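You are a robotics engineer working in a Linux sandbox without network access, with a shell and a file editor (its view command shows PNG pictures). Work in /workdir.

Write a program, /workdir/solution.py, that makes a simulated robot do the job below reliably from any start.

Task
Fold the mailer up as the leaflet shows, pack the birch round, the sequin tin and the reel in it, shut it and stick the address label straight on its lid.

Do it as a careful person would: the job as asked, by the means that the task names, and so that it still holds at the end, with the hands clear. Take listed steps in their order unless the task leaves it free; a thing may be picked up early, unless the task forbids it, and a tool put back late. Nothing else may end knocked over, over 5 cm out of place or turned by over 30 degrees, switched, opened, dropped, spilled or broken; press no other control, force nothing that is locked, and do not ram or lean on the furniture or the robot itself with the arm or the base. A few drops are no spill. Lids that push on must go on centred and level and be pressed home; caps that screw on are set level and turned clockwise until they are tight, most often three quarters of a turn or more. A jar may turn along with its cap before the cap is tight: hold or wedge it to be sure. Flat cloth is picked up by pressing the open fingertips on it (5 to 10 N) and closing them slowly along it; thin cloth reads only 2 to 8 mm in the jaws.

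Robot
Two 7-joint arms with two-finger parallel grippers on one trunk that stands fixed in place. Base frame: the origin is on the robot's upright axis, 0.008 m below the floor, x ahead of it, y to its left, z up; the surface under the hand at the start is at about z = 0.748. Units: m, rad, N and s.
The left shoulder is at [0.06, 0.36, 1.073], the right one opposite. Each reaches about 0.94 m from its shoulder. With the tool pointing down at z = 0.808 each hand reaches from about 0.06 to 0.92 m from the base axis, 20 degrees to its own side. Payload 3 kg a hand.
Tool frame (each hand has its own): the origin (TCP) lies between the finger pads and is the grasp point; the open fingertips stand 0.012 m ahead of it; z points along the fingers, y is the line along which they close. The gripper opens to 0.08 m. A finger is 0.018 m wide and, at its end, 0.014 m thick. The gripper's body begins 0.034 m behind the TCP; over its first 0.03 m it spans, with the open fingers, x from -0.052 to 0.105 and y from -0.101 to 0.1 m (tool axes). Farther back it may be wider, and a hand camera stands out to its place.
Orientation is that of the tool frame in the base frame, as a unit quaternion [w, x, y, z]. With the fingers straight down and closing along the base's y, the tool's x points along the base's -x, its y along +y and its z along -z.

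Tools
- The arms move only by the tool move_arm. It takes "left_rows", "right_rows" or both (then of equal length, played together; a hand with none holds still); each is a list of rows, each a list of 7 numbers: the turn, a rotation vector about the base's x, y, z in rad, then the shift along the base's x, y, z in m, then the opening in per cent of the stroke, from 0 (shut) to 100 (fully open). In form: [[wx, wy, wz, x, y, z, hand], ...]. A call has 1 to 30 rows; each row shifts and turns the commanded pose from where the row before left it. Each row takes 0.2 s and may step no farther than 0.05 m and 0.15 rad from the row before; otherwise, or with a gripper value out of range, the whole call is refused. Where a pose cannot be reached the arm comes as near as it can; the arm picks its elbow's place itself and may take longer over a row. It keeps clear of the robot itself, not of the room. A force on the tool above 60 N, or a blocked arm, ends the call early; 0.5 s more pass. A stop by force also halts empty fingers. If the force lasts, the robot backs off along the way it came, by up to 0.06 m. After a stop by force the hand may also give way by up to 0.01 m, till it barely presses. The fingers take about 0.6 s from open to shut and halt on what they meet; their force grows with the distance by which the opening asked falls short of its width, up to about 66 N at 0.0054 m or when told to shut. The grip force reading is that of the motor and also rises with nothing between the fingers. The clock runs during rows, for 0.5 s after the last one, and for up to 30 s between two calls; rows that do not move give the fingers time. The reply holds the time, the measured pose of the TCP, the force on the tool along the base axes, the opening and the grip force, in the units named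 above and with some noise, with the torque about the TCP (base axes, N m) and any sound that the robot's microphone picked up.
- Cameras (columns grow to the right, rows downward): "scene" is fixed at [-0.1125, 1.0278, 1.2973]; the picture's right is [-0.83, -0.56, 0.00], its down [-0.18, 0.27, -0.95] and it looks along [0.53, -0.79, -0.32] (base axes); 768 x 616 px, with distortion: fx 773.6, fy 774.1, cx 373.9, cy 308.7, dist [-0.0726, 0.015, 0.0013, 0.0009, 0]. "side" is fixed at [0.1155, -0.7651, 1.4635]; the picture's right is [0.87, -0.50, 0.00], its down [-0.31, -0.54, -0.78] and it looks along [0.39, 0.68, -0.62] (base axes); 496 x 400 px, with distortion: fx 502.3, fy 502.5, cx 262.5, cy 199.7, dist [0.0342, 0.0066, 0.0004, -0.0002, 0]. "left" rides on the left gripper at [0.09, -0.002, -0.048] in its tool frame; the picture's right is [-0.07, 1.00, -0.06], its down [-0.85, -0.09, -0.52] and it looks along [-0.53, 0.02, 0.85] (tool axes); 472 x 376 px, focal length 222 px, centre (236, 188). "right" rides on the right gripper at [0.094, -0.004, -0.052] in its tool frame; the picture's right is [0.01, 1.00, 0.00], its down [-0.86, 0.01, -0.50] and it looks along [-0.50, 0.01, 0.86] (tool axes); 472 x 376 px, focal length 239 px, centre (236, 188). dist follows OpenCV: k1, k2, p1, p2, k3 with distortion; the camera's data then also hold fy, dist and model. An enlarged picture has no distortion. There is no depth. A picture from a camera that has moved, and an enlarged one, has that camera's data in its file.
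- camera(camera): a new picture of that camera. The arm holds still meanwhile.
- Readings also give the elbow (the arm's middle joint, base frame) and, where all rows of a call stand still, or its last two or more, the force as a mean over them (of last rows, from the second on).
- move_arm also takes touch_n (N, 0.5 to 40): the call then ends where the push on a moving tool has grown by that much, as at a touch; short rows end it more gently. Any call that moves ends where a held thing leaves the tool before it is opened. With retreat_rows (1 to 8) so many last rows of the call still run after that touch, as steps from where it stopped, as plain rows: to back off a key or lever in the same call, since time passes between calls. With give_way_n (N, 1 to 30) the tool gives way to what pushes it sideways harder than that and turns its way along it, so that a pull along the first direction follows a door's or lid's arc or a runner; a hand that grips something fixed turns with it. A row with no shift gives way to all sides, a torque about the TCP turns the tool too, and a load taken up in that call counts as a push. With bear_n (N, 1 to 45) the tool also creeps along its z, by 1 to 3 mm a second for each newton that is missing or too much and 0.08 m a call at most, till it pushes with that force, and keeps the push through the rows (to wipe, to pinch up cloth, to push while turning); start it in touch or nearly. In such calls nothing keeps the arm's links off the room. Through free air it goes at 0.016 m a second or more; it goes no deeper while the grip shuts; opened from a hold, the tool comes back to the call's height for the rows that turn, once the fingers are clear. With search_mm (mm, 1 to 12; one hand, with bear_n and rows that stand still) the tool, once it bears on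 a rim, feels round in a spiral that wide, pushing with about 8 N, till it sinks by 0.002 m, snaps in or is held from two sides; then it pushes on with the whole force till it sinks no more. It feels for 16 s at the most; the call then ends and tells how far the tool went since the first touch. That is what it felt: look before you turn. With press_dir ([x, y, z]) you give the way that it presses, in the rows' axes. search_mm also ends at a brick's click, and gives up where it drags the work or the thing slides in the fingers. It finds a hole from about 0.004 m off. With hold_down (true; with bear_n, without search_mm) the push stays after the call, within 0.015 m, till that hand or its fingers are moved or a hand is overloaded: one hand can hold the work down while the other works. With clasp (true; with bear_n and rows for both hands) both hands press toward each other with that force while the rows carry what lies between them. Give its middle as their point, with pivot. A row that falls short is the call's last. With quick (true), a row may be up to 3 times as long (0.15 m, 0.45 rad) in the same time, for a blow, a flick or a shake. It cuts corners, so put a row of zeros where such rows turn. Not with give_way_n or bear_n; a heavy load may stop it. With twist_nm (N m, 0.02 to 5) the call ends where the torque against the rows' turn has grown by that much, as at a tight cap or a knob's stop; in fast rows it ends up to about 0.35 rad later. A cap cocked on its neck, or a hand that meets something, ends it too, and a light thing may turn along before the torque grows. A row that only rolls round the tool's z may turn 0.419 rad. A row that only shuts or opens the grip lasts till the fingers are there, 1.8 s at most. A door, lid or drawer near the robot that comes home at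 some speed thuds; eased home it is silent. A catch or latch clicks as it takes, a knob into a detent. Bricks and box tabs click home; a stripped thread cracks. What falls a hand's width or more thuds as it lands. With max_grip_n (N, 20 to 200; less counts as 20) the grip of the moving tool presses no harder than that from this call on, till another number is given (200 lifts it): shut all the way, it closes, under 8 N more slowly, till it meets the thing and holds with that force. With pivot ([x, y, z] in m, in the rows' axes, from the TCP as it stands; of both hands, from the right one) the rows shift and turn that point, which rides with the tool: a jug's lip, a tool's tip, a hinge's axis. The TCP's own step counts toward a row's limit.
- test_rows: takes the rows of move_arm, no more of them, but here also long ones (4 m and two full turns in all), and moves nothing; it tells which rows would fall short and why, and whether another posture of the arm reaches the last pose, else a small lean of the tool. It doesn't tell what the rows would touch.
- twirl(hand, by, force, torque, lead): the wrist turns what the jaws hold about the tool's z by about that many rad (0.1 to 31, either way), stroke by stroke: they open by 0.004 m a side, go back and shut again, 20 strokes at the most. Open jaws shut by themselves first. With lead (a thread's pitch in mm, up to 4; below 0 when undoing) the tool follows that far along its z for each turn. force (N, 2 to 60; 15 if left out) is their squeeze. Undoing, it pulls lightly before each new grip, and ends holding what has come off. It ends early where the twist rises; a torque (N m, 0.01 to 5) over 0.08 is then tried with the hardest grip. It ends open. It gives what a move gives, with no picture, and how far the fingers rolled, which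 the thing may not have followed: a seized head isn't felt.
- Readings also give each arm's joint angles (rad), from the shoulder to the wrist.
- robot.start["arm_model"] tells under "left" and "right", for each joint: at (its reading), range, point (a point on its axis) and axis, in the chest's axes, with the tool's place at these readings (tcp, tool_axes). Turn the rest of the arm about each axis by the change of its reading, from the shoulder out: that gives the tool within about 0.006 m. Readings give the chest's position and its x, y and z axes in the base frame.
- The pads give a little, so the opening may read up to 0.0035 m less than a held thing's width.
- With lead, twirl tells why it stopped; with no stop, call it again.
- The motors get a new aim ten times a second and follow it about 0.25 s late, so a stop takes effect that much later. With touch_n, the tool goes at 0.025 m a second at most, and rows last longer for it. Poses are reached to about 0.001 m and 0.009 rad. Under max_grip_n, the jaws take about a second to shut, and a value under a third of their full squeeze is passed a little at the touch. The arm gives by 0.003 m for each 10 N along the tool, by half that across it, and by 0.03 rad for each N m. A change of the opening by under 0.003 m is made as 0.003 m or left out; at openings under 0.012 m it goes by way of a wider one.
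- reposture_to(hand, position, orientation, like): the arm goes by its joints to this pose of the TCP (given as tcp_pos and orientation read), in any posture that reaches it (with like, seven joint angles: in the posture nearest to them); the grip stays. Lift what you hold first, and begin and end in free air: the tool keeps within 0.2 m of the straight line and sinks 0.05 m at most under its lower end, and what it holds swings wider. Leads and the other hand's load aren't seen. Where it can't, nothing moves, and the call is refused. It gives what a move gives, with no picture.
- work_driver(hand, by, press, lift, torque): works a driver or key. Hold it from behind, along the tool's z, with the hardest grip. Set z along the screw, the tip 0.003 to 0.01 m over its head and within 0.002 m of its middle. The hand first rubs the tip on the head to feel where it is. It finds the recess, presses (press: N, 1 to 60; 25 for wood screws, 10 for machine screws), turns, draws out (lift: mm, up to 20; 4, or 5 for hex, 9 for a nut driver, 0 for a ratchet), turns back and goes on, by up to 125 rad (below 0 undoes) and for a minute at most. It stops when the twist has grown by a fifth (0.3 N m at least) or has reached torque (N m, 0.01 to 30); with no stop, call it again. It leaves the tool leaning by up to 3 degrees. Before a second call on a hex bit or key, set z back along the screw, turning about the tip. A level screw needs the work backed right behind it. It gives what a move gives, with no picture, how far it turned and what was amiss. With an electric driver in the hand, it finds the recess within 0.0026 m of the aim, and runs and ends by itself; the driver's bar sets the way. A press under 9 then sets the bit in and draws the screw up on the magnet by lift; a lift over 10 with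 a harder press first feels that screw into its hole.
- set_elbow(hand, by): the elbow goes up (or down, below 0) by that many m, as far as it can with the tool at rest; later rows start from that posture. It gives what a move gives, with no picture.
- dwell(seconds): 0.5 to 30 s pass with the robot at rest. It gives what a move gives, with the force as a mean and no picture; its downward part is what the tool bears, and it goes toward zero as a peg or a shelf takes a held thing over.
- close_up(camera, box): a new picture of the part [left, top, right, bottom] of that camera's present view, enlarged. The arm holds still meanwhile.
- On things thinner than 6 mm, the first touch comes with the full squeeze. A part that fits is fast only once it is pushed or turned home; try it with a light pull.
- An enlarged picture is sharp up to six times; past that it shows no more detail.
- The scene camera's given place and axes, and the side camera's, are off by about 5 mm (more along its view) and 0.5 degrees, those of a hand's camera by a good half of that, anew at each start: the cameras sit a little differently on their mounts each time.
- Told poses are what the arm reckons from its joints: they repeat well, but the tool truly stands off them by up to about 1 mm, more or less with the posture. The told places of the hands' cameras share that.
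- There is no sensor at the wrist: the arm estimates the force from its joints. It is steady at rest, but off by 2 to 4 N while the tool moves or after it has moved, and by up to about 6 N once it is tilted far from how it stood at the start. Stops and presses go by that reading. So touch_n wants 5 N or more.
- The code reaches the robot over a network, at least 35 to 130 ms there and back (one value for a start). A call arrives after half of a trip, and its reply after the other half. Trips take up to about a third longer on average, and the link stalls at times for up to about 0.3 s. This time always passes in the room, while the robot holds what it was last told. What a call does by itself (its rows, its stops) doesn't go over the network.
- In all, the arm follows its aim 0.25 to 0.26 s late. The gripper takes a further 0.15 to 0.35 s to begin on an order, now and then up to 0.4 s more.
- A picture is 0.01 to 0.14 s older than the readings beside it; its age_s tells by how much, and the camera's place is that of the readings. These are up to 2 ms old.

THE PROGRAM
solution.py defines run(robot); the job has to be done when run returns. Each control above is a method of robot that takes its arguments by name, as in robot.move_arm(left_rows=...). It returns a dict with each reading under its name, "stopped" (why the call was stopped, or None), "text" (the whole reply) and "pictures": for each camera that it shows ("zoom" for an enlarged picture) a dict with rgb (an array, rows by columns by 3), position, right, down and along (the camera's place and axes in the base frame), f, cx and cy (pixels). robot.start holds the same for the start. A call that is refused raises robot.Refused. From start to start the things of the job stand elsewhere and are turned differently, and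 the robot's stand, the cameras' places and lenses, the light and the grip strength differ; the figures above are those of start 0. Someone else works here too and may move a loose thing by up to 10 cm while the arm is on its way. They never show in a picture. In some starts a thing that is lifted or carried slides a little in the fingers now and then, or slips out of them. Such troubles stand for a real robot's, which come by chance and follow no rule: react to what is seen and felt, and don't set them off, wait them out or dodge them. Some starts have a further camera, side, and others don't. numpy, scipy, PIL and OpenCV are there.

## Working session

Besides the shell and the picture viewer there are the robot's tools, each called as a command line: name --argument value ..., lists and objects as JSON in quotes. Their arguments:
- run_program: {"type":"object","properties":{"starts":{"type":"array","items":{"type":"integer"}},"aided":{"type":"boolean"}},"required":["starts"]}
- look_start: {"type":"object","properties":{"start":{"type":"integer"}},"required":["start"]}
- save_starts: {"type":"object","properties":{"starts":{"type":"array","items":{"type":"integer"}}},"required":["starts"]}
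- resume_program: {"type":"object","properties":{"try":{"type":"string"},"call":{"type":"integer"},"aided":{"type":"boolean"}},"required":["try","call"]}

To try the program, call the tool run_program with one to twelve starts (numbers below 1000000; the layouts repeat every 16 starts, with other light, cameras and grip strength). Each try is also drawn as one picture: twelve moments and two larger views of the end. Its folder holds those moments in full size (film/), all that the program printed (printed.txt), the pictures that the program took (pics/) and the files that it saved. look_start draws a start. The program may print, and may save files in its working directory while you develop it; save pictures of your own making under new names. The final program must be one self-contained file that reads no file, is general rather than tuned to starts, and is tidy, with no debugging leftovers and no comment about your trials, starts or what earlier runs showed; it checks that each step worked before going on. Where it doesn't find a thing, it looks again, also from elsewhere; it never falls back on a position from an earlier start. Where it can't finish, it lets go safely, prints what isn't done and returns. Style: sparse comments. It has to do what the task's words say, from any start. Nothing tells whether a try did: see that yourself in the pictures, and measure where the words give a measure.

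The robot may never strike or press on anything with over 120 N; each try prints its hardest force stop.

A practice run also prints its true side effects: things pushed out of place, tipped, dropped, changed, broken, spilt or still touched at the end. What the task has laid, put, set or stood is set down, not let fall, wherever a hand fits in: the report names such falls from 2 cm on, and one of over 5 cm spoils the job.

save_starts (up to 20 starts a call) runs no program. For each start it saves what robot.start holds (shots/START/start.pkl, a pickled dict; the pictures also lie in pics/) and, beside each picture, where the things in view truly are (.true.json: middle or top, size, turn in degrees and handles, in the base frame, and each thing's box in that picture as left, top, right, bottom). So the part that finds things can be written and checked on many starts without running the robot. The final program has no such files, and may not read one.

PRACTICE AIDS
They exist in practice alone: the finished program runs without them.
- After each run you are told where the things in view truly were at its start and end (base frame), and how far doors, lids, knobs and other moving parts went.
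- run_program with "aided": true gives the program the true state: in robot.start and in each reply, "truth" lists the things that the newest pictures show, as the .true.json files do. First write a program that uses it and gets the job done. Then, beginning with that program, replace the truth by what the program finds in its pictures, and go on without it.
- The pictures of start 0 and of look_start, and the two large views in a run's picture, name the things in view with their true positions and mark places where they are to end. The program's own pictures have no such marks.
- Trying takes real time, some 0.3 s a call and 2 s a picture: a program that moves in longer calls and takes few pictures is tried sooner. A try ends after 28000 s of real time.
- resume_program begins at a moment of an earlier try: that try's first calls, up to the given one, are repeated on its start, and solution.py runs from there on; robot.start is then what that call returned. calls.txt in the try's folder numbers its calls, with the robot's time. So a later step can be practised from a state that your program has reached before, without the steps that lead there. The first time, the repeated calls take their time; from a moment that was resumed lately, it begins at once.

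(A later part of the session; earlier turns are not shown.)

run_program --starts '[99,101,102,107,108,109,110,111]' --aided true

```text
start 99: the program crashed; ended at 788 s after 312 calls; force stops 0; side effects: none; picture: runs/076_start99/film.png
truly, at the start (base frame, m): mailer middle [0.418, 0.022, 0.743], turned -72.0 degrees; birch round middle [0.579, 0.367, 0.759], turned -135.0 degrees; mailer inside top [0.422, 0.024, 0.745], turned -72.0 degrees; sequin tin middle [0.49, 0.406, 0.759], turned 164.0 degrees; reel middle [0.414, 0.447, 0.758], turned -114.0 degrees; address label middle [0.517, -0.366, 0.817], turned -85.0 degrees; goods board middle [0.508, 0.391, 0.746], turned 68.0 degrees; mailer right back ear middle [0.546, -0.065, 0.743], turned to 0.0 degrees (shut 90.0, open 0.0); mailer right outer wall middle [0.459, -0.104, 0.743], turned to 0.0 degrees (shut 90.0, open 0.0); mailer back wall middle [0.509, 0.052, 0.743], turned to -0.0 degrees (shut 90.0, open 0.0); mailer right wall top middle [0.471, -0.14, 0.743], turned to 0.0 degrees (shut 90.0, open 0.0); mailer right inner wall middle [0.482, -0.175, 0.743], turned to 0.0 degrees (shut 90.0, open 0.0); mailer right front ear middle [0.366, -0.123, 0.743], turned to -0.0 degrees (shut 90.0, open 0.0); mailer right lid wing middle [0.634, -0.026, 0.743], turned to 0.0 degrees (shut 90.0, open 0.0); mailer front wall middle [0.327, -0.007, 0.743], turned to 0.0 degrees (shut 90.0, open 0.0); mailer lid middle [0.599, 0.081, 0.743], turned to -0.0 degrees (shut 90.0, open 0.0)
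truly, at the end (base frame, m): mailer middle [0.46, 0.068, 0.743], turned -90.0 degrees; birch round middle [0.579, 0.367, 0.759], turned -135.0 degrees; mailer inside top [0.464, 0.068, 0.745], turned -90.0 degrees; sequin tin middle [0.49, 0.406, 0.759], turned 164.0 degrees; reel middle [0.414, 0.447, 0.758], turned -114.0 degrees; address label middle [0.517, -0.366, 0.817], turned -85.0 degrees; mailer lid middle [0.568, 0.068, 0.851], turned to -49.3 degrees (shut 90.0, open 0.0); mailer left lid wing middle [0.553, 0.155, 0.871], turned to 89.4 degrees (shut 90.0, open 0.0); mailer back wall middle [0.522, 0.068, 0.778], turned to 89.2 degrees (shut 90.0, open 0.0); mailer right lid wing middle [0.552, -0.021, 0.871], turned to 86.6 degrees (shut 90.0, open 0.0); mailer left wall top middle [0.46, 0.164, 0.813], turned to 88.6 degrees (shut 90.0, open 0.0); mailer right wall top middle [0.459, -0.027, 0.813], turned to 88.3 degrees (shut 90.0, open 0.0); mailer tuck flap middle [0.596, 0.067, 0.915], turned to 84.8 degrees (shut 90.0, open 0.0); mailer front wall middle [0.398, 0.069, 0.778], turned to 90.2 degrees (shut 90.0, open 0.0); mailer left inner wall middle [0.46, 0.16, 0.779], turned to 90.8 degrees (shut 90.0, open 0.0); mailer right inner wall middle [0.459, -0.023, 0.779], turned to 91.1 degrees (shut 90.0, open 0.0)
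truly, parts that move: mailer right back ear turns from 90 (shut) to 0 (open) degrees: 0 at the start, 0 to 144.8 on the way, 89.5 at the end; mailer right outer wall turns from 90 (shut) to 0 (open) degrees: 0 at the start, -0.1 to 90.3 on the way, 89.6 at the end; mailer back wall turns from 90 (shut) to 0 (open) degrees: -0 at the start, -0 to 92.2 on the way, 89.2 at the end; mailer right wall top turns from 90 (shut) to 0 (open) degrees: 0 at the start, 0 to 88.5 on the way, 88.3 at the end; mailer right inner wall turns from 90 (shut) to 0 (open) degrees: 0 at the start, 0 to 104.3 on the way, 91.1 at the end; mailer right front ear turns from 90 (shut) to 0 (open) degrees: -0 at the start, -59.8 to 145.4 on the way, 89.6 at the end; mailer right lid wing turns from 90 (shut) to 0 (open) degrees: 0 at the start, 0 to 155.6 on the way, 86.6 at the end; mailer front wall turns from 90 (shut) to 0 (open) degrees: 0 at the start, 0 to 155.4 on the way, 90.2 at the end
TypeError("can't multiply sequence by non-int of type 'numpy.bool'")

start 101: the program ran to its end; ended at 646 s after 278 calls; force stops 0; side effects: none; picture: runs/076_start101/film.png
truly, at the start (base frame, m): mailer middle [0.522, 0.213, 0.751], turned -161.0 degrees; birch round middle [0.486, 0.455, 0.766], turned 70.0 degrees; mailer inside top [0.523, 0.209, 0.752], turned -161.0 degrees; sequin tin middle [0.566, 0.461, 0.766], turned 172.0 degrees; reel middle [0.631, 0.481, 0.766], turned 67.0 degrees; address label middle [0.646, -0.224, 0.824], turned -59.0 degrees; mailer right back ear middle [0.436, 0.084, 0.751], turned to 0.0 degrees (shut 90.0, open 0.0); mailer right front ear middle [0.375, 0.263, 0.751], turned to -0.0 degrees (shut 90.0, open 0.0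); mailer front wall middle [0.491, 0.303, 0.751], turned to 0.0 degrees (shut 90.0, open 0.0); mailer right lid wing middle [0.476, -0.004, 0.751], turned to 0.0 degrees (shut 90.0, open 0.0); goods board middle [0.561, 0.479, 0.753], turned -79.0 degrees; mailer right wall top middle [0.36, 0.158, 0.751], turned to -0.0 degrees (shut 90.0, open 0.0); mailer right outer wall middle [0.396, 0.17, 0.751], turned to -0.0 degrees (shut 90.0, open 0.0); mailer right inner wall middle [0.325, 0.146, 0.751], turned to -0.0 degrees (shut 90.0, open 0.0); mailer back wall middle [0.553, 0.121, 0.751], turned to -0.0 degrees (shut 90.0, open 0.0); mailer lid middle [0.583, 0.032, 0.751], turned to 0.0 degrees (shut 90.0, open 0.0)
truly, at the end (base frame, m): mailer middle [0.517, 0.084, 0.751], turned -107.0 degrees; birch round middle [0.486, 0.455, 0.766], turned 70.0 degrees; mailer inside top [0.521, 0.083, 0.752], turned -107.0 degrees; sequin tin middle [0.566, 0.461, 0.766], turned 172.0 degrees; reel middle [0.631, 0.481, 0.766], turned 67.0 degrees; address label middle [0.646, -0.224, 0.824], turned -59.0 degrees; mailer right inner wall middle [0.457, -0.115, 0.751], turned to -0.0 degrees (shut 90.0, open 0.0); goods board middle [0.561, 0.479, 0.753], turned -79.0 degrees; mailer left inner wall middle [0.575, 0.274, 0.775], turned to 44.1 degrees (shut 90.0, open 0.0); mailer left front ear middle [0.513, 0.187, 0.784], turned to 85.8 degrees (shut 90.0, open 0.0); mailer right wall top middle [0.468, -0.079, 0.751], turned to 0.0 degrees (shut 90.0, open 0.0); mailer left wall top middle [0.567, 0.248, 0.751], turned to 0.9 degrees (shut 90.0, open 0.0); mailer right front ear middle [0.414, -0.01, 0.784], turned to -20.9 degrees (shut 90.0, open 0.0); mailer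 left outer wall middle [0.556, 0.212, 0.751], turned to 0.0 degrees (shut 90.0, open 0.0); label feeder middle [0.668, -0.21, 0.787], turned -59.0 degrees; mailer right outer wall middle [0.479, -0.043, 0.751], turned to -0.0 degrees (shut 90.0, open 0.0)
truly, parts that move: mailer right back ear turns from 90 (shut) to 0 (open) degrees: 0 at the start, 0 to 102.4 on the way, 58.5 at the end; mailer right front ear turns from 90 (shut) to 0 (open) degrees: -0 at the start, -21 to -0 on the way, -20.9 at the end; mailer front wall turns from 90 (shut) to 0 (open) degrees: 0 at the start, 0 to 152.9 on the way, 89.7 at the end; mailer right lid wing turns from 90 (shut) to 0 (open) degrees: 0 at the start, 0 to 156.1 on the way, 92.5 at the end; mailer right wall top turns from 90 (shut) to 0 (open) degrees: -0 at the start, -0 to -0 on the way, 0 at the end; mailer right outer wall turns from 90 (shut) to 0 (open) degrees: -0 at the start, -0 to 0.7 on the way, -0 at the end; mailer right inner wall turns from 90 (shut) to 0 (open) degrees: -0 at the start, -0 to -0 on the way, -0 at the end; mailer back wall turns from 90 (shut) to 0 (open) degrees: -0 at the start, -0 to 2.3 on the way, -0 at the end
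creasing the back ear: the right hand fell short
creasing the back ear: the right hand fell short
creasing the back ear: the right hand fell short
Gave up at creasing the back ear. Not done: fold the mailer, pack the goods, shut the lid, stick the label on.

start 102: the program crashed; ended at 942 s after 396 calls; force stops 0; side effects: none; picture: runs/076_start102/film.png
truly, at the start (base frame, m): mailer middle [0.595, -0.121, 0.747], turned -104.0 degrees; birch round middle [0.786, 0.267, 0.763], turned -108.0 degrees; mailer inside top [0.599, -0.122, 0.749], turned -104.0 degrees; sequin tin middle [0.804, 0.346, 0.763], turned 124.0 degrees; reel middle [0.776, 0.152, 0.763], turned -89.0 degrees; address label middle [0.594, -0.47, 0.821], turned -65.0 degrees; mailer right back ear middle [0.657, -0.263, 0.747], turned to 0.0 degrees (shut 90.0, open 0.0); mailer right outer wall middle [0.563, -0.25, 0.747], turned to 0.0 degrees (shut 90.0, open 0.0); mailer back wall middle [0.688, -0.145, 0.747], turned to -0.0 degrees (shut 90.0, open 0.0); mailer right wall top middle [0.553, -0.287, 0.747], turned to 0.0 degrees (shut 90.0, open 0.0); mailer left front ear middle [0.533, 0.021, 0.747], turned to -0.0 degrees (shut 90.0, open 0.0); mailer left inner wall middle [0.646, 0.08, 0.747], turned to 0.0 degrees (shut 90.0, open 0.0); mailer right lid wing middle [0.753, -0.278, 0.747], turned to 0.0 degrees (shut 90.0, open 0.0); mailer right inner wall middle [0.544, -0.323, 0.747], turned to 0.0 degrees (shut 90.0, open 0.0); mailer left wall top middle [0.637, 0.044, 0.747], turned to 0.0 degrees (shut 90.0, open 0.0); mailer lid middle [0.78, -0.168, 0.747], turned to -0.0 degrees (shut 90.0, open 0.0)
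truly, at the end (base frame, m): mailer middle [0.619, -0.198, 0.747], turned -50.0 degrees; birch round middle [0.786, 0.267, 0.763], turned -108.0 degrees; mailer inside top [0.622, -0.195, 0.749], turned -50.0 degrees; sequin tin middle [0.804, 0.346, 0.763], turned 124.0 degrees; reel middle [0.776, 0.152, 0.763], turned -89.0 degrees; address label middle [0.594, -0.47, 0.821], turned -65.0 degrees; mailer right lid wing middle [0.744, -0.206, 0.876], turned to 89.5 degrees (shut 90.0, open 0.0); mailer tuck flap middle [0.72, -0.112, 0.921], turned to 84.2 degrees (shut 90.0, open 0.0); mailer right wall top middle [0.681, -0.27, 0.816], turned to 88.4 degrees (shut 90.0, open 0.0); mailer lid middle [0.7, -0.128, 0.856], turned to -47.4 degrees (shut 90.0, open 0.0); mailer left lid wing middle [0.631, -0.073, 0.876], turned to 89.7 degrees (shut 90.0, open 0.0); mailer right inner wall middle [0.678, -0.267, 0.783], turned to 91.0 degrees (shut 90.0, open 0.0); mailer right outer wall middle [0.683, -0.273, 0.782], turned to 89.6 degrees (shut 90.0, open 0.0); mailer right front ear middle [0.655, -0.292, 0.781], turned to 89.5 degrees (shut 90.0, open 0.0); mailer right back ear middle [0.707, -0.248, 0.781], turned to 89.5 degrees (shut 90.0, open 0.0); mailer front wall middle [0.572, -0.237, 0.782], turned to 89.8 degrees (shut 90.0, open 0.0)
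truly, parts that move: mailer right back ear turns from 90 (shut) to 0 (open) degrees: 0 at the start, 0 to 144.1 on the way, 89.5 at the end; mailer right outer wall turns from 90 (shut) to 0 (open) degrees: 0 at the start, 0 to 90.4 on the way, 89.6 at the end; mailer back wall turns from 90 (shut) to 0 (open) degrees: -0 at the start, -0 to 92.2 on the way, 89.3 at the end; mailer right wall top turns from 90 (shut) to 0 (open) degrees: 0 at the start, 0 to 88.5 on the way, 88.4 at the end; mailer left front ear turns from 90 (shut) to 0 (open) degrees: -0 at the start, -53.3 to 145.8 on the way, 89.5 at the end; mailer left inner wall turns from 90 (shut) to 0 (open) degrees: 0 at the start, 0 to 127.8 on the way, 90.6 at the end; mailer right lid wing turns from 90 (shut) to 0 (open) degrees: 0 at the start, 0 to 156.3 on the way, 89.5 at the end; mailer right inner wall turns from 90 (shut) to 0 (open) degrees: 0 at the start, 0 to 128.4 on the way, 91 at the end
finding the things: the board or the label is not seen
creasing the back ear: the left hand fell short
packing the birch round: there is no room for the hands
TypeError("can't multiply sequence by non-int of type 'numpy.bool'")

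start 107: the program crashed; ended at 737 s after 285 calls; force stops 0; side effects: none; picture: runs/076_start107/film.png
truly, at the start (base frame, m): mailer middle [0.566, -0.018, 0.746], turned -124.0 degrees; birch round middle [0.525, 0.378, 0.762], turned -173.0 degrees; mailer inside top [0.569, -0.021, 0.748], turned -124.0 degrees; sequin tin middle [0.45, 0.372, 0.762], turned 99.0 degrees; reel middle [0.614, 0.406, 0.763], turned 97.0 degrees; address label middle [0.644, -0.348, 0.82], turned -66.0 degrees; goods board middle [0.541, 0.369, 0.75], turned -79.0 degrees; mailer left front ear middle [0.555, 0.136, 0.746], turned to -0.0 degrees (shut 90.0, open 0.0); mailer right back ear middle [0.577, -0.173, 0.746], turned to 0.0 degrees (shut 90.0, open 0.0); mailer back wall middle [0.646, -0.072, 0.746], turned to -0.0 degrees (shut 90.0, open 0.0); mailer right lid wing middle [0.662, -0.218, 0.746], turned to 0.0 degrees (shut 90.0, open 0.0); mailer right outer wall middle [0.492, -0.129, 0.746], turned to 0.0 degrees (shut 90.0, open 0.0); mailer lid middle [0.724, -0.124, 0.746], turned to -0.0 degrees (shut 90.0, open 0.0); mailer right wall top middle [0.471, -0.161, 0.746], turned to 0.0 degrees (shut 90.0, open 0.0); label feeder middle [0.668, -0.338, 0.782], turned -66.0 degrees; mailer front wall middle [0.486, 0.035, 0.746], turned to 0.0 degrees (shut 90.0, open 0.0)
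truly, at the end (base frame, m): mailer middle [0.53, 0.051, 0.746], turned -80.0 degrees; birch round middle [0.525, 0.378, 0.762], turned -173.0 degrees; mailer inside top [0.534, 0.052, 0.748], turned -80.0 degrees; sequin tin middle [0.45, 0.372, 0.762], turned 99.0 degrees; reel middle [0.614, 0.406, 0.763], turned 97.0 degrees; address label middle [0.644, -0.348, 0.82], turned -66.0 degrees; mailer lid middle [0.636, 0.07, 0.855], turned to -48.6 degrees (shut 90.0, open 0.0); mailer right lid wing middle [0.635, -0.018, 0.874], turned to 90.1 degrees (shut 90.0, open 0.0); mailer left lid wing middle [0.605, 0.152, 0.874], turned to 92.6 degrees (shut 90.0, open 0.0); mailer back wall middle [0.591, 0.062, 0.781], turned to 89.3 degrees (shut 90.0, open 0.0); mailer right wall top middle [0.547, -0.042, 0.816], turned to 88.2 degrees (shut 90.0, open 0.0); mailer left wall top middle [0.513, 0.145, 0.815], turned to 88.8 degrees (shut 90.0, open 0.0); mailer tuck flap middle [0.663, 0.075, 0.919], turned to 84.4 degrees (shut 90.0, open 0.0); mailer front wall middle [0.47, 0.04, 0.781], turned to 90.1 degrees (shut 90.0, open 0.0); mailer right inner wall middle [0.546, -0.039, 0.782], turned to 91.2 degrees (shut 90.0, open 0.0); mailer left inner wall middle [0.514, 0.141, 0.782], turned to 90.6 degrees (shut 90.0, open 0.0)
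truly, parts that move: mailer left front ear turns from 90 (shut) to 0 (open) degrees: -0 at the start, -54.6 to 145.8 on the way, 89.6 at the end; mailer right back ear turns from 90 (shut) to 0 (open) degrees: 0 at the start, 0 to 143.8 on the way, 89.5 at the end; mailer back wall turns from 90 (shut) to 0 (open) degrees: -0 at the start, -0.2 to 92.2 on the way, 89.3 at the end; mailer right lid wing turns from 90 (shut) to 0 (open) degrees: 0 at the start, 0 to 156 on the way, 90.1 at the end; mailer right outer wall turns from 90 (shut) to 0 (open) degrees: 0 at the start, 0 to 90.5 on the way, 89.6 at the end; mailer lid turns from 90 (shut) to 0 (open) degrees: -0 at the start, -82.9 to 0.9 on the way, -48.6 at the end; mailer right wall top turns from 90 (shut) to 0 (open) degrees: 0 at the start, 0 to 88.2 on the way, 88.2 at the end; mailer front wall turns from 90 (shut) to 0 (open) degrees: 0 at the start, 0 to 153.8 on the way, 90.1 at the end
TypeError("can't multiply sequence by non-int of type 'numpy.bool'")

start 108: the program crashed; ended at 727 s after 286 calls; force stops 0; side effects: none; picture: runs/076_start108/film.png
truly, at the start (base frame, m): mailer middle [0.537, 0.086, 0.733], turned -101.0 degrees; birch round middle [0.528, 0.483, 0.749], turned -114.0 degrees; mailer inside top [0.54, 0.085, 0.735], turned -101.0 degrees; sequin tin middle [0.462, 0.54, 0.749], turned 56.0 degrees; reel middle [0.409, 0.581, 0.749], turned -126.0 degrees; address label middle [0.518, -0.225, 0.807], turned -84.0 degrees; mailer right outer wall middle [0.512, -0.045, 0.733], turned to 0.0 degrees (shut 90.0, open 0.0); mailer right front ear middle [0.421, -0.016, 0.733], turned to -0.0 degrees (shut 90.0, open 0.0); mailer right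 wall top middle [0.504, -0.082, 0.733], turned to 0.0 degrees (shut 90.0, open 0.0); mailer front wall middle [0.442, 0.104, 0.733], turned to 0.0 degrees (shut 90.0, open 0.0); mailer right inner wall middle [0.497, -0.118, 0.733], turned to 0.0 degrees (shut 90.0, open 0.0); mailer right back ear middle [0.607, -0.052, 0.733], turned to 0.0 degrees (shut 90.0, open 0.0); goods board middle [0.468, 0.514, 0.736], turned -129.0 degrees; mailer back wall middle [0.631, 0.068, 0.733], turned to -0.0 degrees (shut 90.0, open 0.0); label feeder middle [0.544, -0.222, 0.769], turned -84.0 degrees; mailer left front ear middle [0.467, 0.224, 0.733], turned to -0.0 degrees (shut 90.0, open 0.0)
truly, at the end (base frame, m): mailer middle [0.499, 0.082, 0.733], turned -90.0 degrees; birch round middle [0.528, 0.483, 0.749], turned -114.0 degrees; mailer inside top [0.503, 0.081, 0.735], turned -90.0 degrees; sequin tin middle [0.462, 0.54, 0.749], turned 56.0 degrees; reel middle [0.409, 0.581, 0.749], turned -126.0 degrees; address label middle [0.518, -0.225, 0.807], turned -84.0 degrees; mailer lid middle [0.606, 0.081, 0.843], turned to -47.0 degrees (shut 90.0, open 0.0); mailer right lid wing middle [0.588, -0.005, 0.862], turned to 91.9 degrees (shut 90.0, open 0.0); mailer left lid wing middle [0.589, 0.167, 0.862], turned to 92.4 degrees (shut 90.0, open 0.0); mailer back wall middle [0.561, 0.081, 0.768], turned to 89.3 degrees (shut 90.0, open 0.0); mailer right wall top middle [0.498, -0.014, 0.803], turned to 87.9 degrees (shut 90.0, open 0.0); mailer tuck flap middle [0.631, 0.081, 0.908], turned to 83.8 degrees (shut 90.0, open 0.0); mailer left wall top middle [0.499, 0.177, 0.803], turned to 88.5 degrees (shut 90.0, open 0.0); mailer front wall middle [0.438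, 0.082, 0.768], turned to 90.2 degrees (shut 90.0, open 0.0); mailer right inner wall middle [0.498, -0.01, 0.769], turned to 91.5 degrees (shut 90.0, open 0.0); mailer left inner wall middle [0.499, 0.173, 0.769], turned to 90.9 degrees (shut 90.0, open 0.0)
truly, parts that move: mailer right outer wall turns from 90 (shut) to 0 (open) degrees: 0 at the start, 0 to 90.4 on the way, 89.6 at the end; mailer right front ear turns from 90 (shut) to 0 (open) degrees: -0 at the start, -59.2 to 146.4 on the way, 89.6 at the end; mailer right wall top turns from 90 (shut) to 0 (open) degrees: 0 at the start, 0 to 87.9 on the way, 87.9 at the end; mailer front wall turns from 90 (shut) to 0 (open) degrees: 0 at the start, 0 to 155.2 on the way, 90.2 at the end; mailer right inner wall turns from 90 (shut) to 0 (open) degrees: 0 at the start, 0 to 133.6 on the way, 91.5 at the end; mailer right back ear turns from 90 (shut) to 0 (open) degrees: 0 at the start, 0 to 143.4 on the way, 89.5 at the end; mailer back wall turns from 90 (shut) to 0 (open) degrees: -0 at the start, -0 to 92.2 on the way, 89.3 at the end; mailer left front ear turns from 90 (shut) to 0 (open) degrees: -0 at the start, -59.2 to 145.3 on the way, 89.6 at the end
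TypeError("can't multiply sequence by non-int of type 'numpy.bool'")

start 109: the program crashed; ended at 921 s after 362 calls; force stops 0; side effects: none; picture: runs/076_start109/film.png
truly, at the start (base frame, m): mailer middle [0.444, -0.164, 0.748], turned -110.0 degrees; birch round middle [0.414, 0.293, 0.764], turned 20.0 degrees; mailer inside top [0.448, -0.166, 0.75], turned -110.0 degrees; sequin tin middle [0.458, 0.251, 0.764], turned 109.0 degrees; reel middle [0.532, 0.202, 0.764], turned 78.0 degrees; address label middle [0.479, -0.455, 0.822], turned -86.0 degrees; mailer right back ear middle [0.49, -0.312, 0.748], turned to 0.0 degrees (shut 90.0, open 0.0); mailer back wall middle [0.534, -0.198, 0.748], turned to -0.0 degrees (shut 90.0, open 0.0); mailer right outer wall middle [0.398, -0.289, 0.748], turned to 0.0 degrees (shut 90.0, open 0.0); mailer right wall top middle [0.385, -0.324, 0.748], turned to 0.0 degrees (shut 90.0, open 0.0); mailer right lid wing middle [0.584, -0.337, 0.748], turned to 0.0 degrees (shut 90.0, open 0.0); goods board middle [0.478, 0.263, 0.751], turned 57.0 degrees; mailer lid middle [0.623, -0.231, 0.748], turned to -0.0 degrees (shut 90.0, open 0.0); mailer right inner wall middle [0.371, -0.359, 0.748], turned to 0.0 degrees (shut 90.0, open 0.0); label feeder middle [0.505, -0.453, 0.784], turned -86.0 degrees; mailer right front ear middle [0.313, -0.246, 0.748], turned to -0.0 degrees (shut 90.0, open 0.0)
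truly, at the end (base frame, m): mailer middle [0.46, -0.012, 0.748], turned -100.0 degrees; birch round middle [0.414, 0.296, 0.764], turned 22.0 degrees; mailer inside top [0.464, -0.013, 0.75], turned -100.0 degrees; sequin tin middle [0.459, 0.255, 0.764], turned 111.0 degrees; reel middle [0.535, 0.208, 0.764], turned 79.0 degrees; address label middle [0.479, -0.455, 0.822], turned -86.0 degrees; mailer lid middle [0.564, -0.031, 0.859], turned to -45.3 degrees (shut 90.0, open 0.0); mailer left lid wing middle [0.562, 0.057, 0.878], turned to 92.5 degrees (shut 90.0, open 0.0); mailer right lid wing middle [0.532, -0.114, 0.878], turned to 87.9 degrees (shut 90.0, open 0.0); mailer tuck flap middle [0.588, -0.035, 0.925], turned to 84.4 degrees (shut 90.0, open 0.0); mailer back wall middle [0.521, -0.023, 0.783], turned to 89.3 degrees (shut 90.0, open 0.0); mailer left wall top middle [0.477, 0.081, 0.817], turned to 88.1 degrees (shut 90.0, open 0.0); mailer right wall top middle [0.444, -0.106, 0.817], turned to 88.8 degrees (shut 90.0, open 0.0); mailer front wall middle [0.4, -0.002, 0.783], turned to 90.3 degrees (shut 90.0, open 0.0); mailer left inner wall middle [0.476, 0.078, 0.784], turned to 91.3 degrees (shut 90.0, open 0.0); mailer right inner wall middle [0.445, -0.102, 0.783], turned to 90.6 degrees (shut 90.0, open 0.0)
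truly, parts that move: mailer right back ear turns from 90 (shut) to 0 (open) degrees: 0 at the start, 0 to 143.6 on the way, 89.5 at the end; mailer back wall turns from 90 (shut) to 0 (open) degrees: -0 at the start, -0 to 92 on the way, 89.3 at the end; mailer right outer wall turns from 90 (shut) to 0 (open) degrees: 0 at the start, 0 to 90.4 on the way, 89.6 at the end; mailer right wall top turns from 90 (shut) to 0 (open) degrees: 0 at the start, -0.1 to 89.7 on the way, 88.8 at the end; mailer right lid wing turns from 90 (shut) to 0 (open) degrees: 0 at the start, 0 to 156.3 on the way, 87.9 at the end; mailer lid turns from 90 (shut) to 0 (open) degrees: -0 at the start, -80.1 to 0.8 on the way, -45.3 at the end; mailer right inner wall turns from 90 (shut) to 0 (open) degrees: 0 at the start, 0 to 109.6 on the way, 90.6 at the end; mailer right front ear turns from 90 (shut) to 0 (open) degrees: -0 at the start, -57.1 to 144.6 on the way, 89.6 at the end
creasing the front ear: it found no way there; nothing moved
TypeError("can't multiply sequence by non-int of type 'numpy.bool'")

start 110: the program crashed; ended at 691 s after 260 calls; force stops 0; side effects: none; picture: runs/076_start110/film.png
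truly, at the start (base frame, m): mailer middle [0.52, 0.005, 0.734], turned -56.0 degrees; birch round middle [0.54, 0.375, 0.749], turned -55.0 degrees; mailer inside top [0.523, 0.007, 0.735], turned -56.0 degrees; sequin tin middle [0.596, 0.394, 0.749], turned 178.0 degrees; reel middle [0.451, 0.314, 0.749], turned 38.0 degrees; address label middle [0.511, -0.431, 0.807], turned -84.0 degrees; mailer right inner wall middle [0.635, -0.168, 0.734], turned to 0.0 degrees (shut 90.0, open 0.0); mailer right wall top middle [0.615, -0.137, 0.734], turned to 0.0 degrees (shut 90.0, open 0.0); mailer right outer wall middle [0.594, -0.106, 0.734], turned to 0.0 degrees (shut 90.0, open 0.0); goods board middle [0.537, 0.356, 0.737], turned -49.0 degrees; mailer left back ear middle [0.53, 0.159, 0.734], turned to 0.0 degrees (shut 90.0, open 0.0); mailer right front ear middle [0.509, -0.15, 0.734], turned to -0.0 degrees (shut 90.0, open 0.0); mailer right back ear middle [0.666, -0.044, 0.734], turned to 0.0 degrees (shut 90.0, open 0.0); mailer left inner wall middle [0.404, 0.178, 0.734], turned to 0.0 degrees (shut 90.0, open 0.0); mailer left wall top middle [0.424, 0.147, 0.734], turned to 0.0 degrees (shut 90.0, open 0.0); mailer left lid wing middle [0.615, 0.205, 0.734], turned to 0.0 degrees (shut 90.0, open 0.0)
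truly, at the end (base frame, m): mailer middle [0.446, -0.069, 0.753], turned -91.0 degrees; birch round middle [0.54, 0.375, 0.749], turned -55.0 degrees; mailer inside top [0.451, -0.07, 0.753], turned -91.0 degrees; sequin tin middle [0.596, 0.394, 0.749], turned 178.0 degrees; reel middle [0.451, 0.314, 0.749], turned 38.0 degrees; address label middle [0.511, -0.431, 0.807], turned -84.0 degrees; mailer front wall middle [0.398, -0.069, 0.805], turned to 89.4 degrees (shut 90.0, open 0.0); mailer left front ear middle [0.425, 0.028, 0.795], turned to 85.0 degrees (shut 90.0, open 0.0); mailer left inner wall middle [0.473, 0.073, 0.83], turned to 19.5 degrees (shut 90.0, open 0.0); mailer left outer wall middle [0.454, 0.056, 0.773], turned to 37.3 degrees (shut 90.0, open 0.0); mailer left wall top middle [0.462, 0.084, 0.796], turned to 50.9 degrees (shut 90.0, open 0.0); mailer left back ear middle [0.524, 0.027, 0.773], turned to 85.4 degrees (shut 90.0, open 0.0); mailer right front ear middle [0.423, -0.166, 0.796], turned to 86.2 degrees (shut 90.0, open 0.0); mailer back wall middle [0.536, -0.07, 0.748], turned to 43.0 degrees (shut 90.0, open 0.0); mailer right back ear middle [0.522, -0.168, 0.773], turned to 84.5 degrees (shut 90.0, open 0.0); mailer right outer wall middle [0.445, -0.202, 0.753], turned to 0.2 degrees (shut 90.0, open 0.0)
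truly, parts that move: mailer right inner wall turns from 90 (shut) to 0 (open) degrees: 0 at the start, 0 to 76.4 on the way, 42.8 at the end; mailer right wall top turns from 90 (shut) to 0 (open) degrees: 0 at the start, 0 to 13 on the way, 0.5 at the end; mailer right outer wall turns from 90 (shut) to 0 (open) degrees: 0 at the start, -0.2 to 6.7 on the way, 0.2 at the end; mailer left back ear turns from 90 (shut) to 0 (open) degrees: 0 at the start, 0 to 144.8 on the way, 85.4 at the end; mailer right front ear turns from 90 (shut) to 0 (open) degrees: -0 at the start, -61.8 to 146.6 on the way, 86.2 at the end; mailer right back ear turns from 90 (shut) to 0 (open) degrees: 0 at the start, 0 to 143.7 on the way, 84.5 at the end; mailer left inner wall turns from 90 (shut) to 0 (open) degrees: 0 at the start, 0 to 86 on the way, 19.5 at the end; mailer left wall top turns from 90 (shut) to 0 (open) degrees: 0 at the start, -0.2 to 83.8 on the way, 50.9 at the end
locking the first side wall: the mailer does not look as expected
TypeError("can't multiply sequence by non-int of type 'numpy.bool'")

start 111: the program ran to its end; ended at 646 s after 276 calls; force stops 0; side effects: none; picture: runs/076_start111/film.png
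truly, at the start (base frame, m): mailer middle [0.535, 0.011, 0.737], turned -101.0 degrees; birch round middle [0.753, 0.504, 0.753], turned 36.0 degrees; mailer inside top [0.539, 0.011, 0.738], turned -101.0 degrees; sequin tin middle [0.683, 0.457, 0.753], turned -76.0 degrees; reel middle [0.652, 0.407, 0.752], turned 69.0 degrees; address label middle [0.629, -0.325, 0.81], turned -79.0 degrees; mailer right outer wall middle [0.51, -0.119, 0.737], turned to 0.0 degrees (shut 90.0, open 0.0); mailer right wall top middle [0.503, -0.157, 0.737], turned to 0.0 degrees (shut 90.0, open 0.0); mailer right front ear middle [0.419, -0.091, 0.737], turned to -0.0 degrees (shut 90.0, open 0.0); mailer right back ear middle [0.605, -0.127, 0.737], turned to 0.0 degrees (shut 90.0, open 0.0); mailer right inner wall middle [0.496, -0.193, 0.737], turned to 0.0 degrees (shut 90.0, open 0.0); mailer front wall middle [0.441, 0.029, 0.737], turned to 0.0 degrees (shut 90.0, open 0.0); mailer back wall middle [0.629, -0.007, 0.737], turned to -0.0 degrees (shut 90.0, open 0.0); mailer right lid wing middle [0.701, -0.135, 0.737], turned to 0.0 degrees (shut 90.0, open 0.0); mailer lid middle [0.722, -0.024, 0.737], turned to -0.0 degrees (shut 90.0, open 0.0); mailer left outer wall middle [0.559, 0.142, 0.737], turned to 0.0 degrees (shut 90.0, open 0.0)
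truly, at the end (base frame, m): mailer middle [0.629, 0.146, 0.737], turned -92.0 degrees; birch round middle [0.753, 0.504, 0.753], turned 36.0 degrees; mailer inside top [0.633, 0.146, 0.738], turned -92.0 degrees; sequin tin middle [0.683, 0.457, 0.753], turned -76.0 degrees; reel middle [0.652, 0.407, 0.752], turned 69.0 degrees; address label middle [0.629, -0.325, 0.81], turned -79.0 degrees; mailer left inner wall middle [0.637, 0.344, 0.761], turned to 44.4 degrees (shut 90.0, open 0.0); label feeder middle [0.655, -0.32, 0.773], turned -79.0 degrees; mailer right front ear middle [0.551, 0.03, 0.77], turned to -27.2 degrees (shut 90.0, open 0.0); mailer left front ear middle [0.599, 0.245, 0.77], turned to 84.9 degrees (shut 90.0, open 0.0); mailer right inner wall middle [0.621, -0.062, 0.737], turned to -0.0 degrees (shut 90.0, open 0.0); mailer left wall top middle [0.636, 0.317, 0.737], turned to 0.9 degrees (shut 90.0, open 0.0); mailer left outer wall middle [0.634, 0.279, 0.737], turned to 0.0 degrees (shut 90.0, open 0.0); mailer right wall top middle [0.623, -0.024, 0.737], turned to 0.1 degrees (shut 90.0, open 0.0); goods board middle [0.71, 0.456, 0.74], turned -42.0 degrees; mailer right outer wall middle [0.624, 0.013, 0.737], turned to -0.0 degrees (shut 90.0, open 0.0)
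truly, parts that move: mailer right outer wall turns from 90 (shut) to 0 (open) degrees: 0 at the start, 0 to 0.2 on the way, -0 at the end; mailer right wall top turns from 90 (shut) to 0 (open) degrees: 0 at the start, 0 to 0.1 on the way, 0.1 at the end; mailer right front ear turns from 90 (shut) to 0 (open) degrees: -0 at the start, -52.2 to -0 on the way, -27.2 at the end; mailer right back ear turns from 90 (shut) to 0 (open) degrees: 0 at the start, 0 to 102.6 on the way, 59.2 at the end; mailer right inner wall turns from 90 (shut) to 0 (open) degrees: 0 at the start, 0 to 0 on the way, -0 at the end; mailer front wall turns from 90 (shut) to 0 (open) degrees: 0 at the start, 0 to 153.1 on the way, 90 at the end; mailer back wall turns from 90 (shut) to 0 (open) degrees: -0 at the start, -0 to 0.3 on the way, -0 at the end; mailer right lid wing turns from 90 (shut) to 0 (open) degrees: 0 at the start, 0 to 156 on the way, 92.3 at the end
creasing the front ear: it found no way there; nothing moved
creasing the back ear: the right hand fell short
creasing the back ear: it found no way there; nothing moved
creasing the back ear: the right hand fell short
Gave up at creasing the back ear. Not done: fold the mailer, pack the goods, shut the lid, stick the label on.
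```

```bash
cd /workdir; wc src/*.py; cat src/10_base.py src/20_hand.py src/30_model.py
```

```text
  119   460  3193 src/10_base.py
  148   674  6416 src/20_hand.py
   88   535  4062 src/30_model.py
  260  1637 13164 src/40_see.py
  106   667  5562 src/45_things.py
  102   720  5586 src/50_plan.py
  245  1713 12012 src/60_folds.py
   73   549  3929 src/65_label.py
  555  2720 26789 src/70_job.py
   15    67   587 src/90_run.py
 1711  9742 81300 total
"""Folds the mailer, packs the three goods, shuts the lid and sticks the label on it.

Lengths are in mm and angles in degrees, except in the robot's own calls.
The mailer's frame lies on the table under the middle of its floor, x to the
right and y toward the lid. A side k is -1 for left and +1 for right.
"""
from collections import namedtuple
from contextlib import suppress
from itertools import product

import cv2
import numpy as np
from scipy import ndimage
from scipy.optimize import least_squares, linear_sum_assignment
from scipy.spatial import ConvexHull
from scipy.spatial.distance import cdist
from scipy.spatial.transform import Rotation

X, Y, Z = np.eye(3)
SIDES = (-1, 1)
TIP = 12
DOWN = np.array([[0.0, -1, 0], [-1, 0, 0], [0, 0, -1]])

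Pose = namedtuple("Pose", "p R gap")
norm = np.linalg.norm


class Trouble(Exception):
    """A step did not go as planned and may be tried again."""


class FellShort(Trouble):
    """An arm could not reach a pose."""


class Slipped(Trouble):
    """A move ended because the jaws no longer felt what they held."""


def cos(a):
    return np.cos(np.radians(a))


def sin(a):
    return np.sin(np.radians(a))


def bearing(v):
    return np.degrees(np.arctan2(v[..., 1], v[..., 0]))


def wrap(a, period=360):
    return (a + period / 2) % period - period / 2


def unit(v):
    return v / (norm(v, axis=-1, keepdims=True) + 1e-12)


def turn(axis, angle=1.0):
    return cv2.Rodrigues(np.radians(angle) * np.asarray(axis, float))[0]


def tool(x, y, z, yaw=0, rx=0, ry=0, gap=0, jaw=0):
    """The pose that puts the fingertips, or a point `jaw` beside them, on x, y, z.

    At yaw 0 the jaws close along x and the camera is on the -y side.
    """
    R = turn(X, rx) @ turn(Y, ry) @ turn(Z, yaw) @ DOWN
    return Pose(np.array([x, y, z]) - R @ [0, jaw, TIP], R, gap)


def raised(pose, z):
    return pose._replace(p=np.array([*pose.p[:2], z + TIP]))


def attitude(R):
    """Splits a tool's orientation into its lean and the heading of its camera."""
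    axis = np.cross(-Z, R[:, 2])
    lean = unit(axis) * np.degrees(np.arctan2(norm(axis), -R[2, 2]))
    return lean, bearing(-turn(lean).T @ R[:, 0])


class Frame:
    """An upright frame, given in the base frame."""

    def __init__(self, x=0.0, y=0.0, yaw=0.0, z=0.0):
        self.spot, self.z = np.array([x, y, yaw], float), z

    @property
    def o(self):
        return np.array([*self.spot[:2], self.z])

    @property
    def R(self):
        return turn(Z, self.spot[2])

    def out(self, points):
        return np.asarray(points) @ self.R.T + self.o

    def into(self, points):
        return (np.asarray(points) - self.o) @ self.R

    def place(self, pose):
        return Pose(self.out(pose.p), self.R @ pose.R, pose.gap)


def spread(spots, points):
    """Where local points lie for each of many spots (x, y, yaw): spots by points by 3."""
    x, y, yaw = np.asarray(spots, np.float32).T[..., None]
    u, v, w = np.asarray(points, np.float32).T
    c, s = cos(yaw), sin(yaw)
    return np.stack([x + c * u - s * v, y + s * u + c * v, w + 0 * x], -1)


def grid(*axes):
    return np.stack(np.meshgrid(*axes, indexing="ij"), -1).reshape(-1, len(axes))


class Hand:
    """One arm. Poses are given in `frame`, that of the thing it is working on."""

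    def __init__(self, robot, side):
        self.robot, self.side = robot, side
        self.name = "right" if side > 0 else "left"
        self.reply = robot.start
        model = robot.start["arm_model"][self.name]
        self.shoulder = 1000 * np.add(robot.start["chest position"], model["point"][0])
        self.roll_range = np.degrees(model["range"][6])
        self.frame = Frame()
        self.aim = self.measured()
        self.mount = np.zeros(6)

    def reading(self, what):
        return np.array(self.reply[f"{self.name}_{what}"], float)

    def measured(self):
        R = Rotation.from_quat(np.roll(self.reading("orientation"), -1)).as_matrix()
        return Pose(1000 * self.reading("tcp_pos"), R, self.width)

    @property
    def width(self):
        return 1000 * float(self.reading("gripper_width"))

    @property
    def tip(self):
        p, R, _ = self.measured()
        return self.frame.into(p + TIP * R[:, 2])

    @property
    def force(self):
        return self.reading("wrist_force") @ self.frame.R

    def resync(self):
        self.aim = self.measured()._replace(gap=self.aim.gap)

    def here(self, x=0, y=0, z=0, gap=None):
        p, R, now = self.aim
        return Pose(self.frame.into(p) + [x, y, z], self.frame.R.T @ R, now if gap is None else gap)

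    def rows(self, poses, step, spin_step=0.14):
        poses, rows = [self.aim, *map(self.frame.place, poses)], []
        for last, pose in zip(poses, poses[1:]):
            spin, shift = Rotation.from_matrix(pose.R @ last.R.T).as_rotvec(), pose.p - last.p
            n = max(1, int(np.ceil(max(norm(shift) / step, norm(spin) / spin_step) - 1e-6)))
            rows += [[*spin / n, *shift / n / 1000, np.clip(pose.gap / 0.8, 0, 100)]] * n
        return np.array(rows).tolist()

    def reaches(self, *poses):
        return "fall short" not in self.robot.test_rows(**{f"{self.name}_rows": self.rows(poses, 500, 2)})["text"]

    def go(self, *poses, step=20, wait=0, **options):
        """Moves through the poses at `step` mm a row; tells whether a touch ended the move."""
        rows, self.aim = self.rows(poses, step), self.frame.place(poses[-1])
        rows += [[0] * 6 + rows[-1][6:]] * wait
        for i in range(0, len(rows), 30):
            self.reply = self.robot.move_arm(**{f"{self.name}_rows": rows[i:i + 30]}, **options)
            stop = self.reply["stopped"]
            if stop or "out of reach" in self.reply["text"]:
                self.resync()
                if stop and "as much as was asked" in stop:
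                    return True
                if not stop:
                    raise FellShort(f"the {self.name} hand fell short")
                raise Slipped(stop) if "left the tool" in stop else Trouble(stop)
        if "bear_n" in options:
            self.resync()
        return False

    def squeeze(self, *poses, **options):
        """Like go, for card that gives way in the jaws, which the robot may take for a lost load."""
        for _ in range(3):
            with suppress(Slipped):
                return self.go(*poses, **options)
            poses = poses[np.argmin([norm(pose.p - self.here().p) for pose in poses]):]
        return self.go(*poses, **options)

    def close(self, force=200):
        self.go(self.here(gap=0), wait=6, max_grip_n=force)
        return self.width

    def open(self, gap):
        self.go(self.here(gap=gap), wait=4)

    def loosen(self, gap):
        """Takes any downward push off before opening, so that the hand does not drop."""
        lift = max(0, self.force[2]) / 2.2
        self.go(*2 * [self.here(z=lift)], self.here(z=lift, gap=gap), wait=4)

    def bear(self, force, way=-Z):
        self.go(self.here(), wait=7, bear_n=force, hold_down=True, press_dir=(self.frame.R @ way).tolist())

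    def rise(self, z):
        if self.tip[2] < z - 3:
            try:
                self.go(self.here(z=z - self.tip[2]), step=30, wait=1)
            except FellShort:
                x, y, _ = 60 * unit(self.frame.into(self.shoulder) - self.tip)
                self.go(self.here(x, y, z - self.tip[2]), wait=1)
            self.resync()

    def roll(self, p, heading):
        """Roughly how far the last joint is from the middle of its range at this place and heading."""
        return wrap(self.side * (bearing(p - self.shoulder) - heading) - self.roll_range.mean())

    def route(self, pose):
        """Steps to a pose that turn the hand the way round that the wrist allows."""
        ends = []
        for p, R, _ in (self.here(), pose):
            lean, heading = attitude(R)
            heading += self.frame.spot[2]
            at = self.frame.out(p)
            heading = bearing(at - self.shoulder) - self.side * (self.roll_range.mean() + self.roll(at, heading))
            ends.append(np.r_[p, lean, heading - self.frame.spot[2] - 90])
        change = ends[1] - ends[0]
        n = int(max(norm(change[:3]) / 42, norm(change[3:]) / 7.5)) + 2
        return [Pose(v[:3], turn(v[3:6]) @ turn(Z, v[6]) @ DOWN, pose.gap) for v in np.linspace(*ends, n)[1:]]

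    def travel(self, frame, pose, over):
        """Goes to a pose in free air, with the fingertips at least at height `over` on the way."""
        self.frame = frame
        self.rise(over)
        above = raised(pose, max(over, pose.p[2] - TIP))
        try:
            self.go(*self.route(above), step=45, wait=1)
            twisted = abs(self.reading("joint angles")[4]) > 1.2 and norm(attitude(pose.R)[0]) < 15
        except FellShort:
            twisted = True
        if twisted:
            self.reposture(above)
        if norm(above.p - pose.p) > 1:
            self.go(pose, step=25, wait=1)
        self.resync()

    def reposture(self, pose, like=None):
        p, R, _ = self.frame.place(pose)
        roll = self.roll(p, attitude(R)[1]) + self.roll_range.mean()
        like = like or [self.side * np.radians(bearing(p - self.shoulder)), 0, 0, 2.3, 0, 1.0, np.radians(roll)]
        try:
            self.reply = self.robot.reposture_to(
                hand=self.name, position=(p / 1000).tolist(), like=[float(q) for q in like],
                orientation=np.roll(Rotation.from_matrix(R).as_quat(), 1).tolist())
        except self.robot.Refused as refusal:
            raise FellShort(str(refusal))
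        self.resync()


Panel = namedtuple("Panel", "parent hinge outward outline")


def pattern():
    """The mailer's panels as they lie flat, each with a point of its hinge."""
    def whole(half):
        return half + [(-x, y) for x, y in half[::-1]]

    table = {
        ("floor", 0): (None, (0, 61.5), -Y, whole([(98.5, -61.5), (98.5, 61.5)])),
        ("front", 0): (("floor", 0), (0, -61.5), -Y, whole([(95, -130.5), (95, -61.5)])),
        ("back", 0): (("floor", 0), (0, 61.5), Y, whole([(95, 61.5), (95, 130.5)])),
        ("lid", 0): (("back", 0), (0, 130.5), Y, whole([(87, 130.5), (87, 250.5)])),
        ("flap", 0): (("lid", 0), (0, 250.5), Y, whole([(82, 250.5), (82, 294), (76, 306), (64, 312.5)])),
    }
    for k in SIDES:
        for name, parent, outline in (
            ("front ear", ("front", 0), [(95, -128), (128, -126.5), (152, -113), (152, -66), (95, -64.5)]),
            ("back ear", ("back", 0), [(95, 64.5), (152, 66), (152, 113), (128, 126.5), (95, 128)]),
            ("wing", ("lid", 0), [(87, 131.5), (108, 139), (126, 154), (146.5, 183), (146.5, 222), (87, 243)]),
            ("outer", ("floor", 0), [(98.5, -63), (167.5, -63), (167.5, 63), (98.5, 63)]),
            ("strip", ("outer", k), [(167.5, -58.5), (174, -58.5), (174, 58.5), (167.5, 58.5)]),
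            ("inner", ("strip", k), [(174, -58.5), (240.5, -56), (240.5, 56), (174, 58.5)]),
        ):
            table[name, k] = (parent, (k * outline[0][0], 0), k * X, [(k * x, y) for x, y in outline[::k]])
    return {key: Panel(parent, np.array([*hinge, CARD / 2]), outward, np.array([(*p, CARD / 2) for p in outline]))
            for key, (parent, hinge, outward, outline) in table.items()}


CARD = 3.0
PANELS = pattern()


def rim(outline, spacing, margin=0):
    """Points along an anticlockwise level outline, and the outward normals there."""
    points, normals = [], []
    for a, b in zip(outline, np.roll(outline, -1, 0)):
        length = norm(b - a)
        if length > 2 * margin:
            for s in np.linspace(margin, length - margin, int((length - 2 * margin) / spacing) + 2):
                points.append(a + (b - a) * s / length)
                normals.append(np.cross(b - a, Z) / length)
    return np.array(points), np.array(normals)


def folded(angles):
    """The rotation and shift that take each panel from flat to where it is at these angles."""
    moves = {None: (np.eye(3), np.zeros(3))}
    for key, panel in PANELS.items():
        R, t = moves[panel.parent]
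        fold = turn(np.cross(panel.outward, Z), angles[key])
        moves[key] = R @ fold, t + R @ (panel.hinge - fold @ panel.hinge)
    del moves[None]
    return moves


class Mailer(Frame):
    def __init__(self, *place):
        super().__init__(*place)
        self.angles = dict.fromkeys(PANELS, 0.0)
        self.locked, self.unsure = set(), []

    def expect(self, angles):
        """Sets guessed angles, which the next look has to find out."""
        self.angles.update(angles)
        self.unsure = [key for key in PANELS if key in angles or key in self.unsure]

    def lock(self, *panels):
        self.angles.update(dict.fromkeys(panels, 90))
        self.locked, self.unsure = self.locked | set(panels), []

    def let_spring(self):
        """Let go before a side is locked, the raised back wall springs half open."""
        if not self.locked and self.angles["back", 0] > 60:
            self.expect({("back", 0): 43, ("lid", 0): -40})

    def tipped(self):
        """The angles if the lid's weight has tipped the mailer back, so that the lid's end lies on the table."""
        tilt = self.angles["back", 0] * (0.61 if self.locked else 0.35)
        wall = self.angles["back", 0] - tilt
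        return {("floor", 0): tilt, ("lid", 0): -wall - np.degrees(np.arcsin(69 / 120 * sin(wall)))}

    def shape(self):
        """Points on the edges of all panels, in the mailer's frame."""
        points = [rim(PANELS[key].outline, 35)[0] @ R.T + t for key, (R, t) in folded(self.angles).items()]
        return np.unique(np.round(np.vstack(points) / 4) * 4, axis=0)
```

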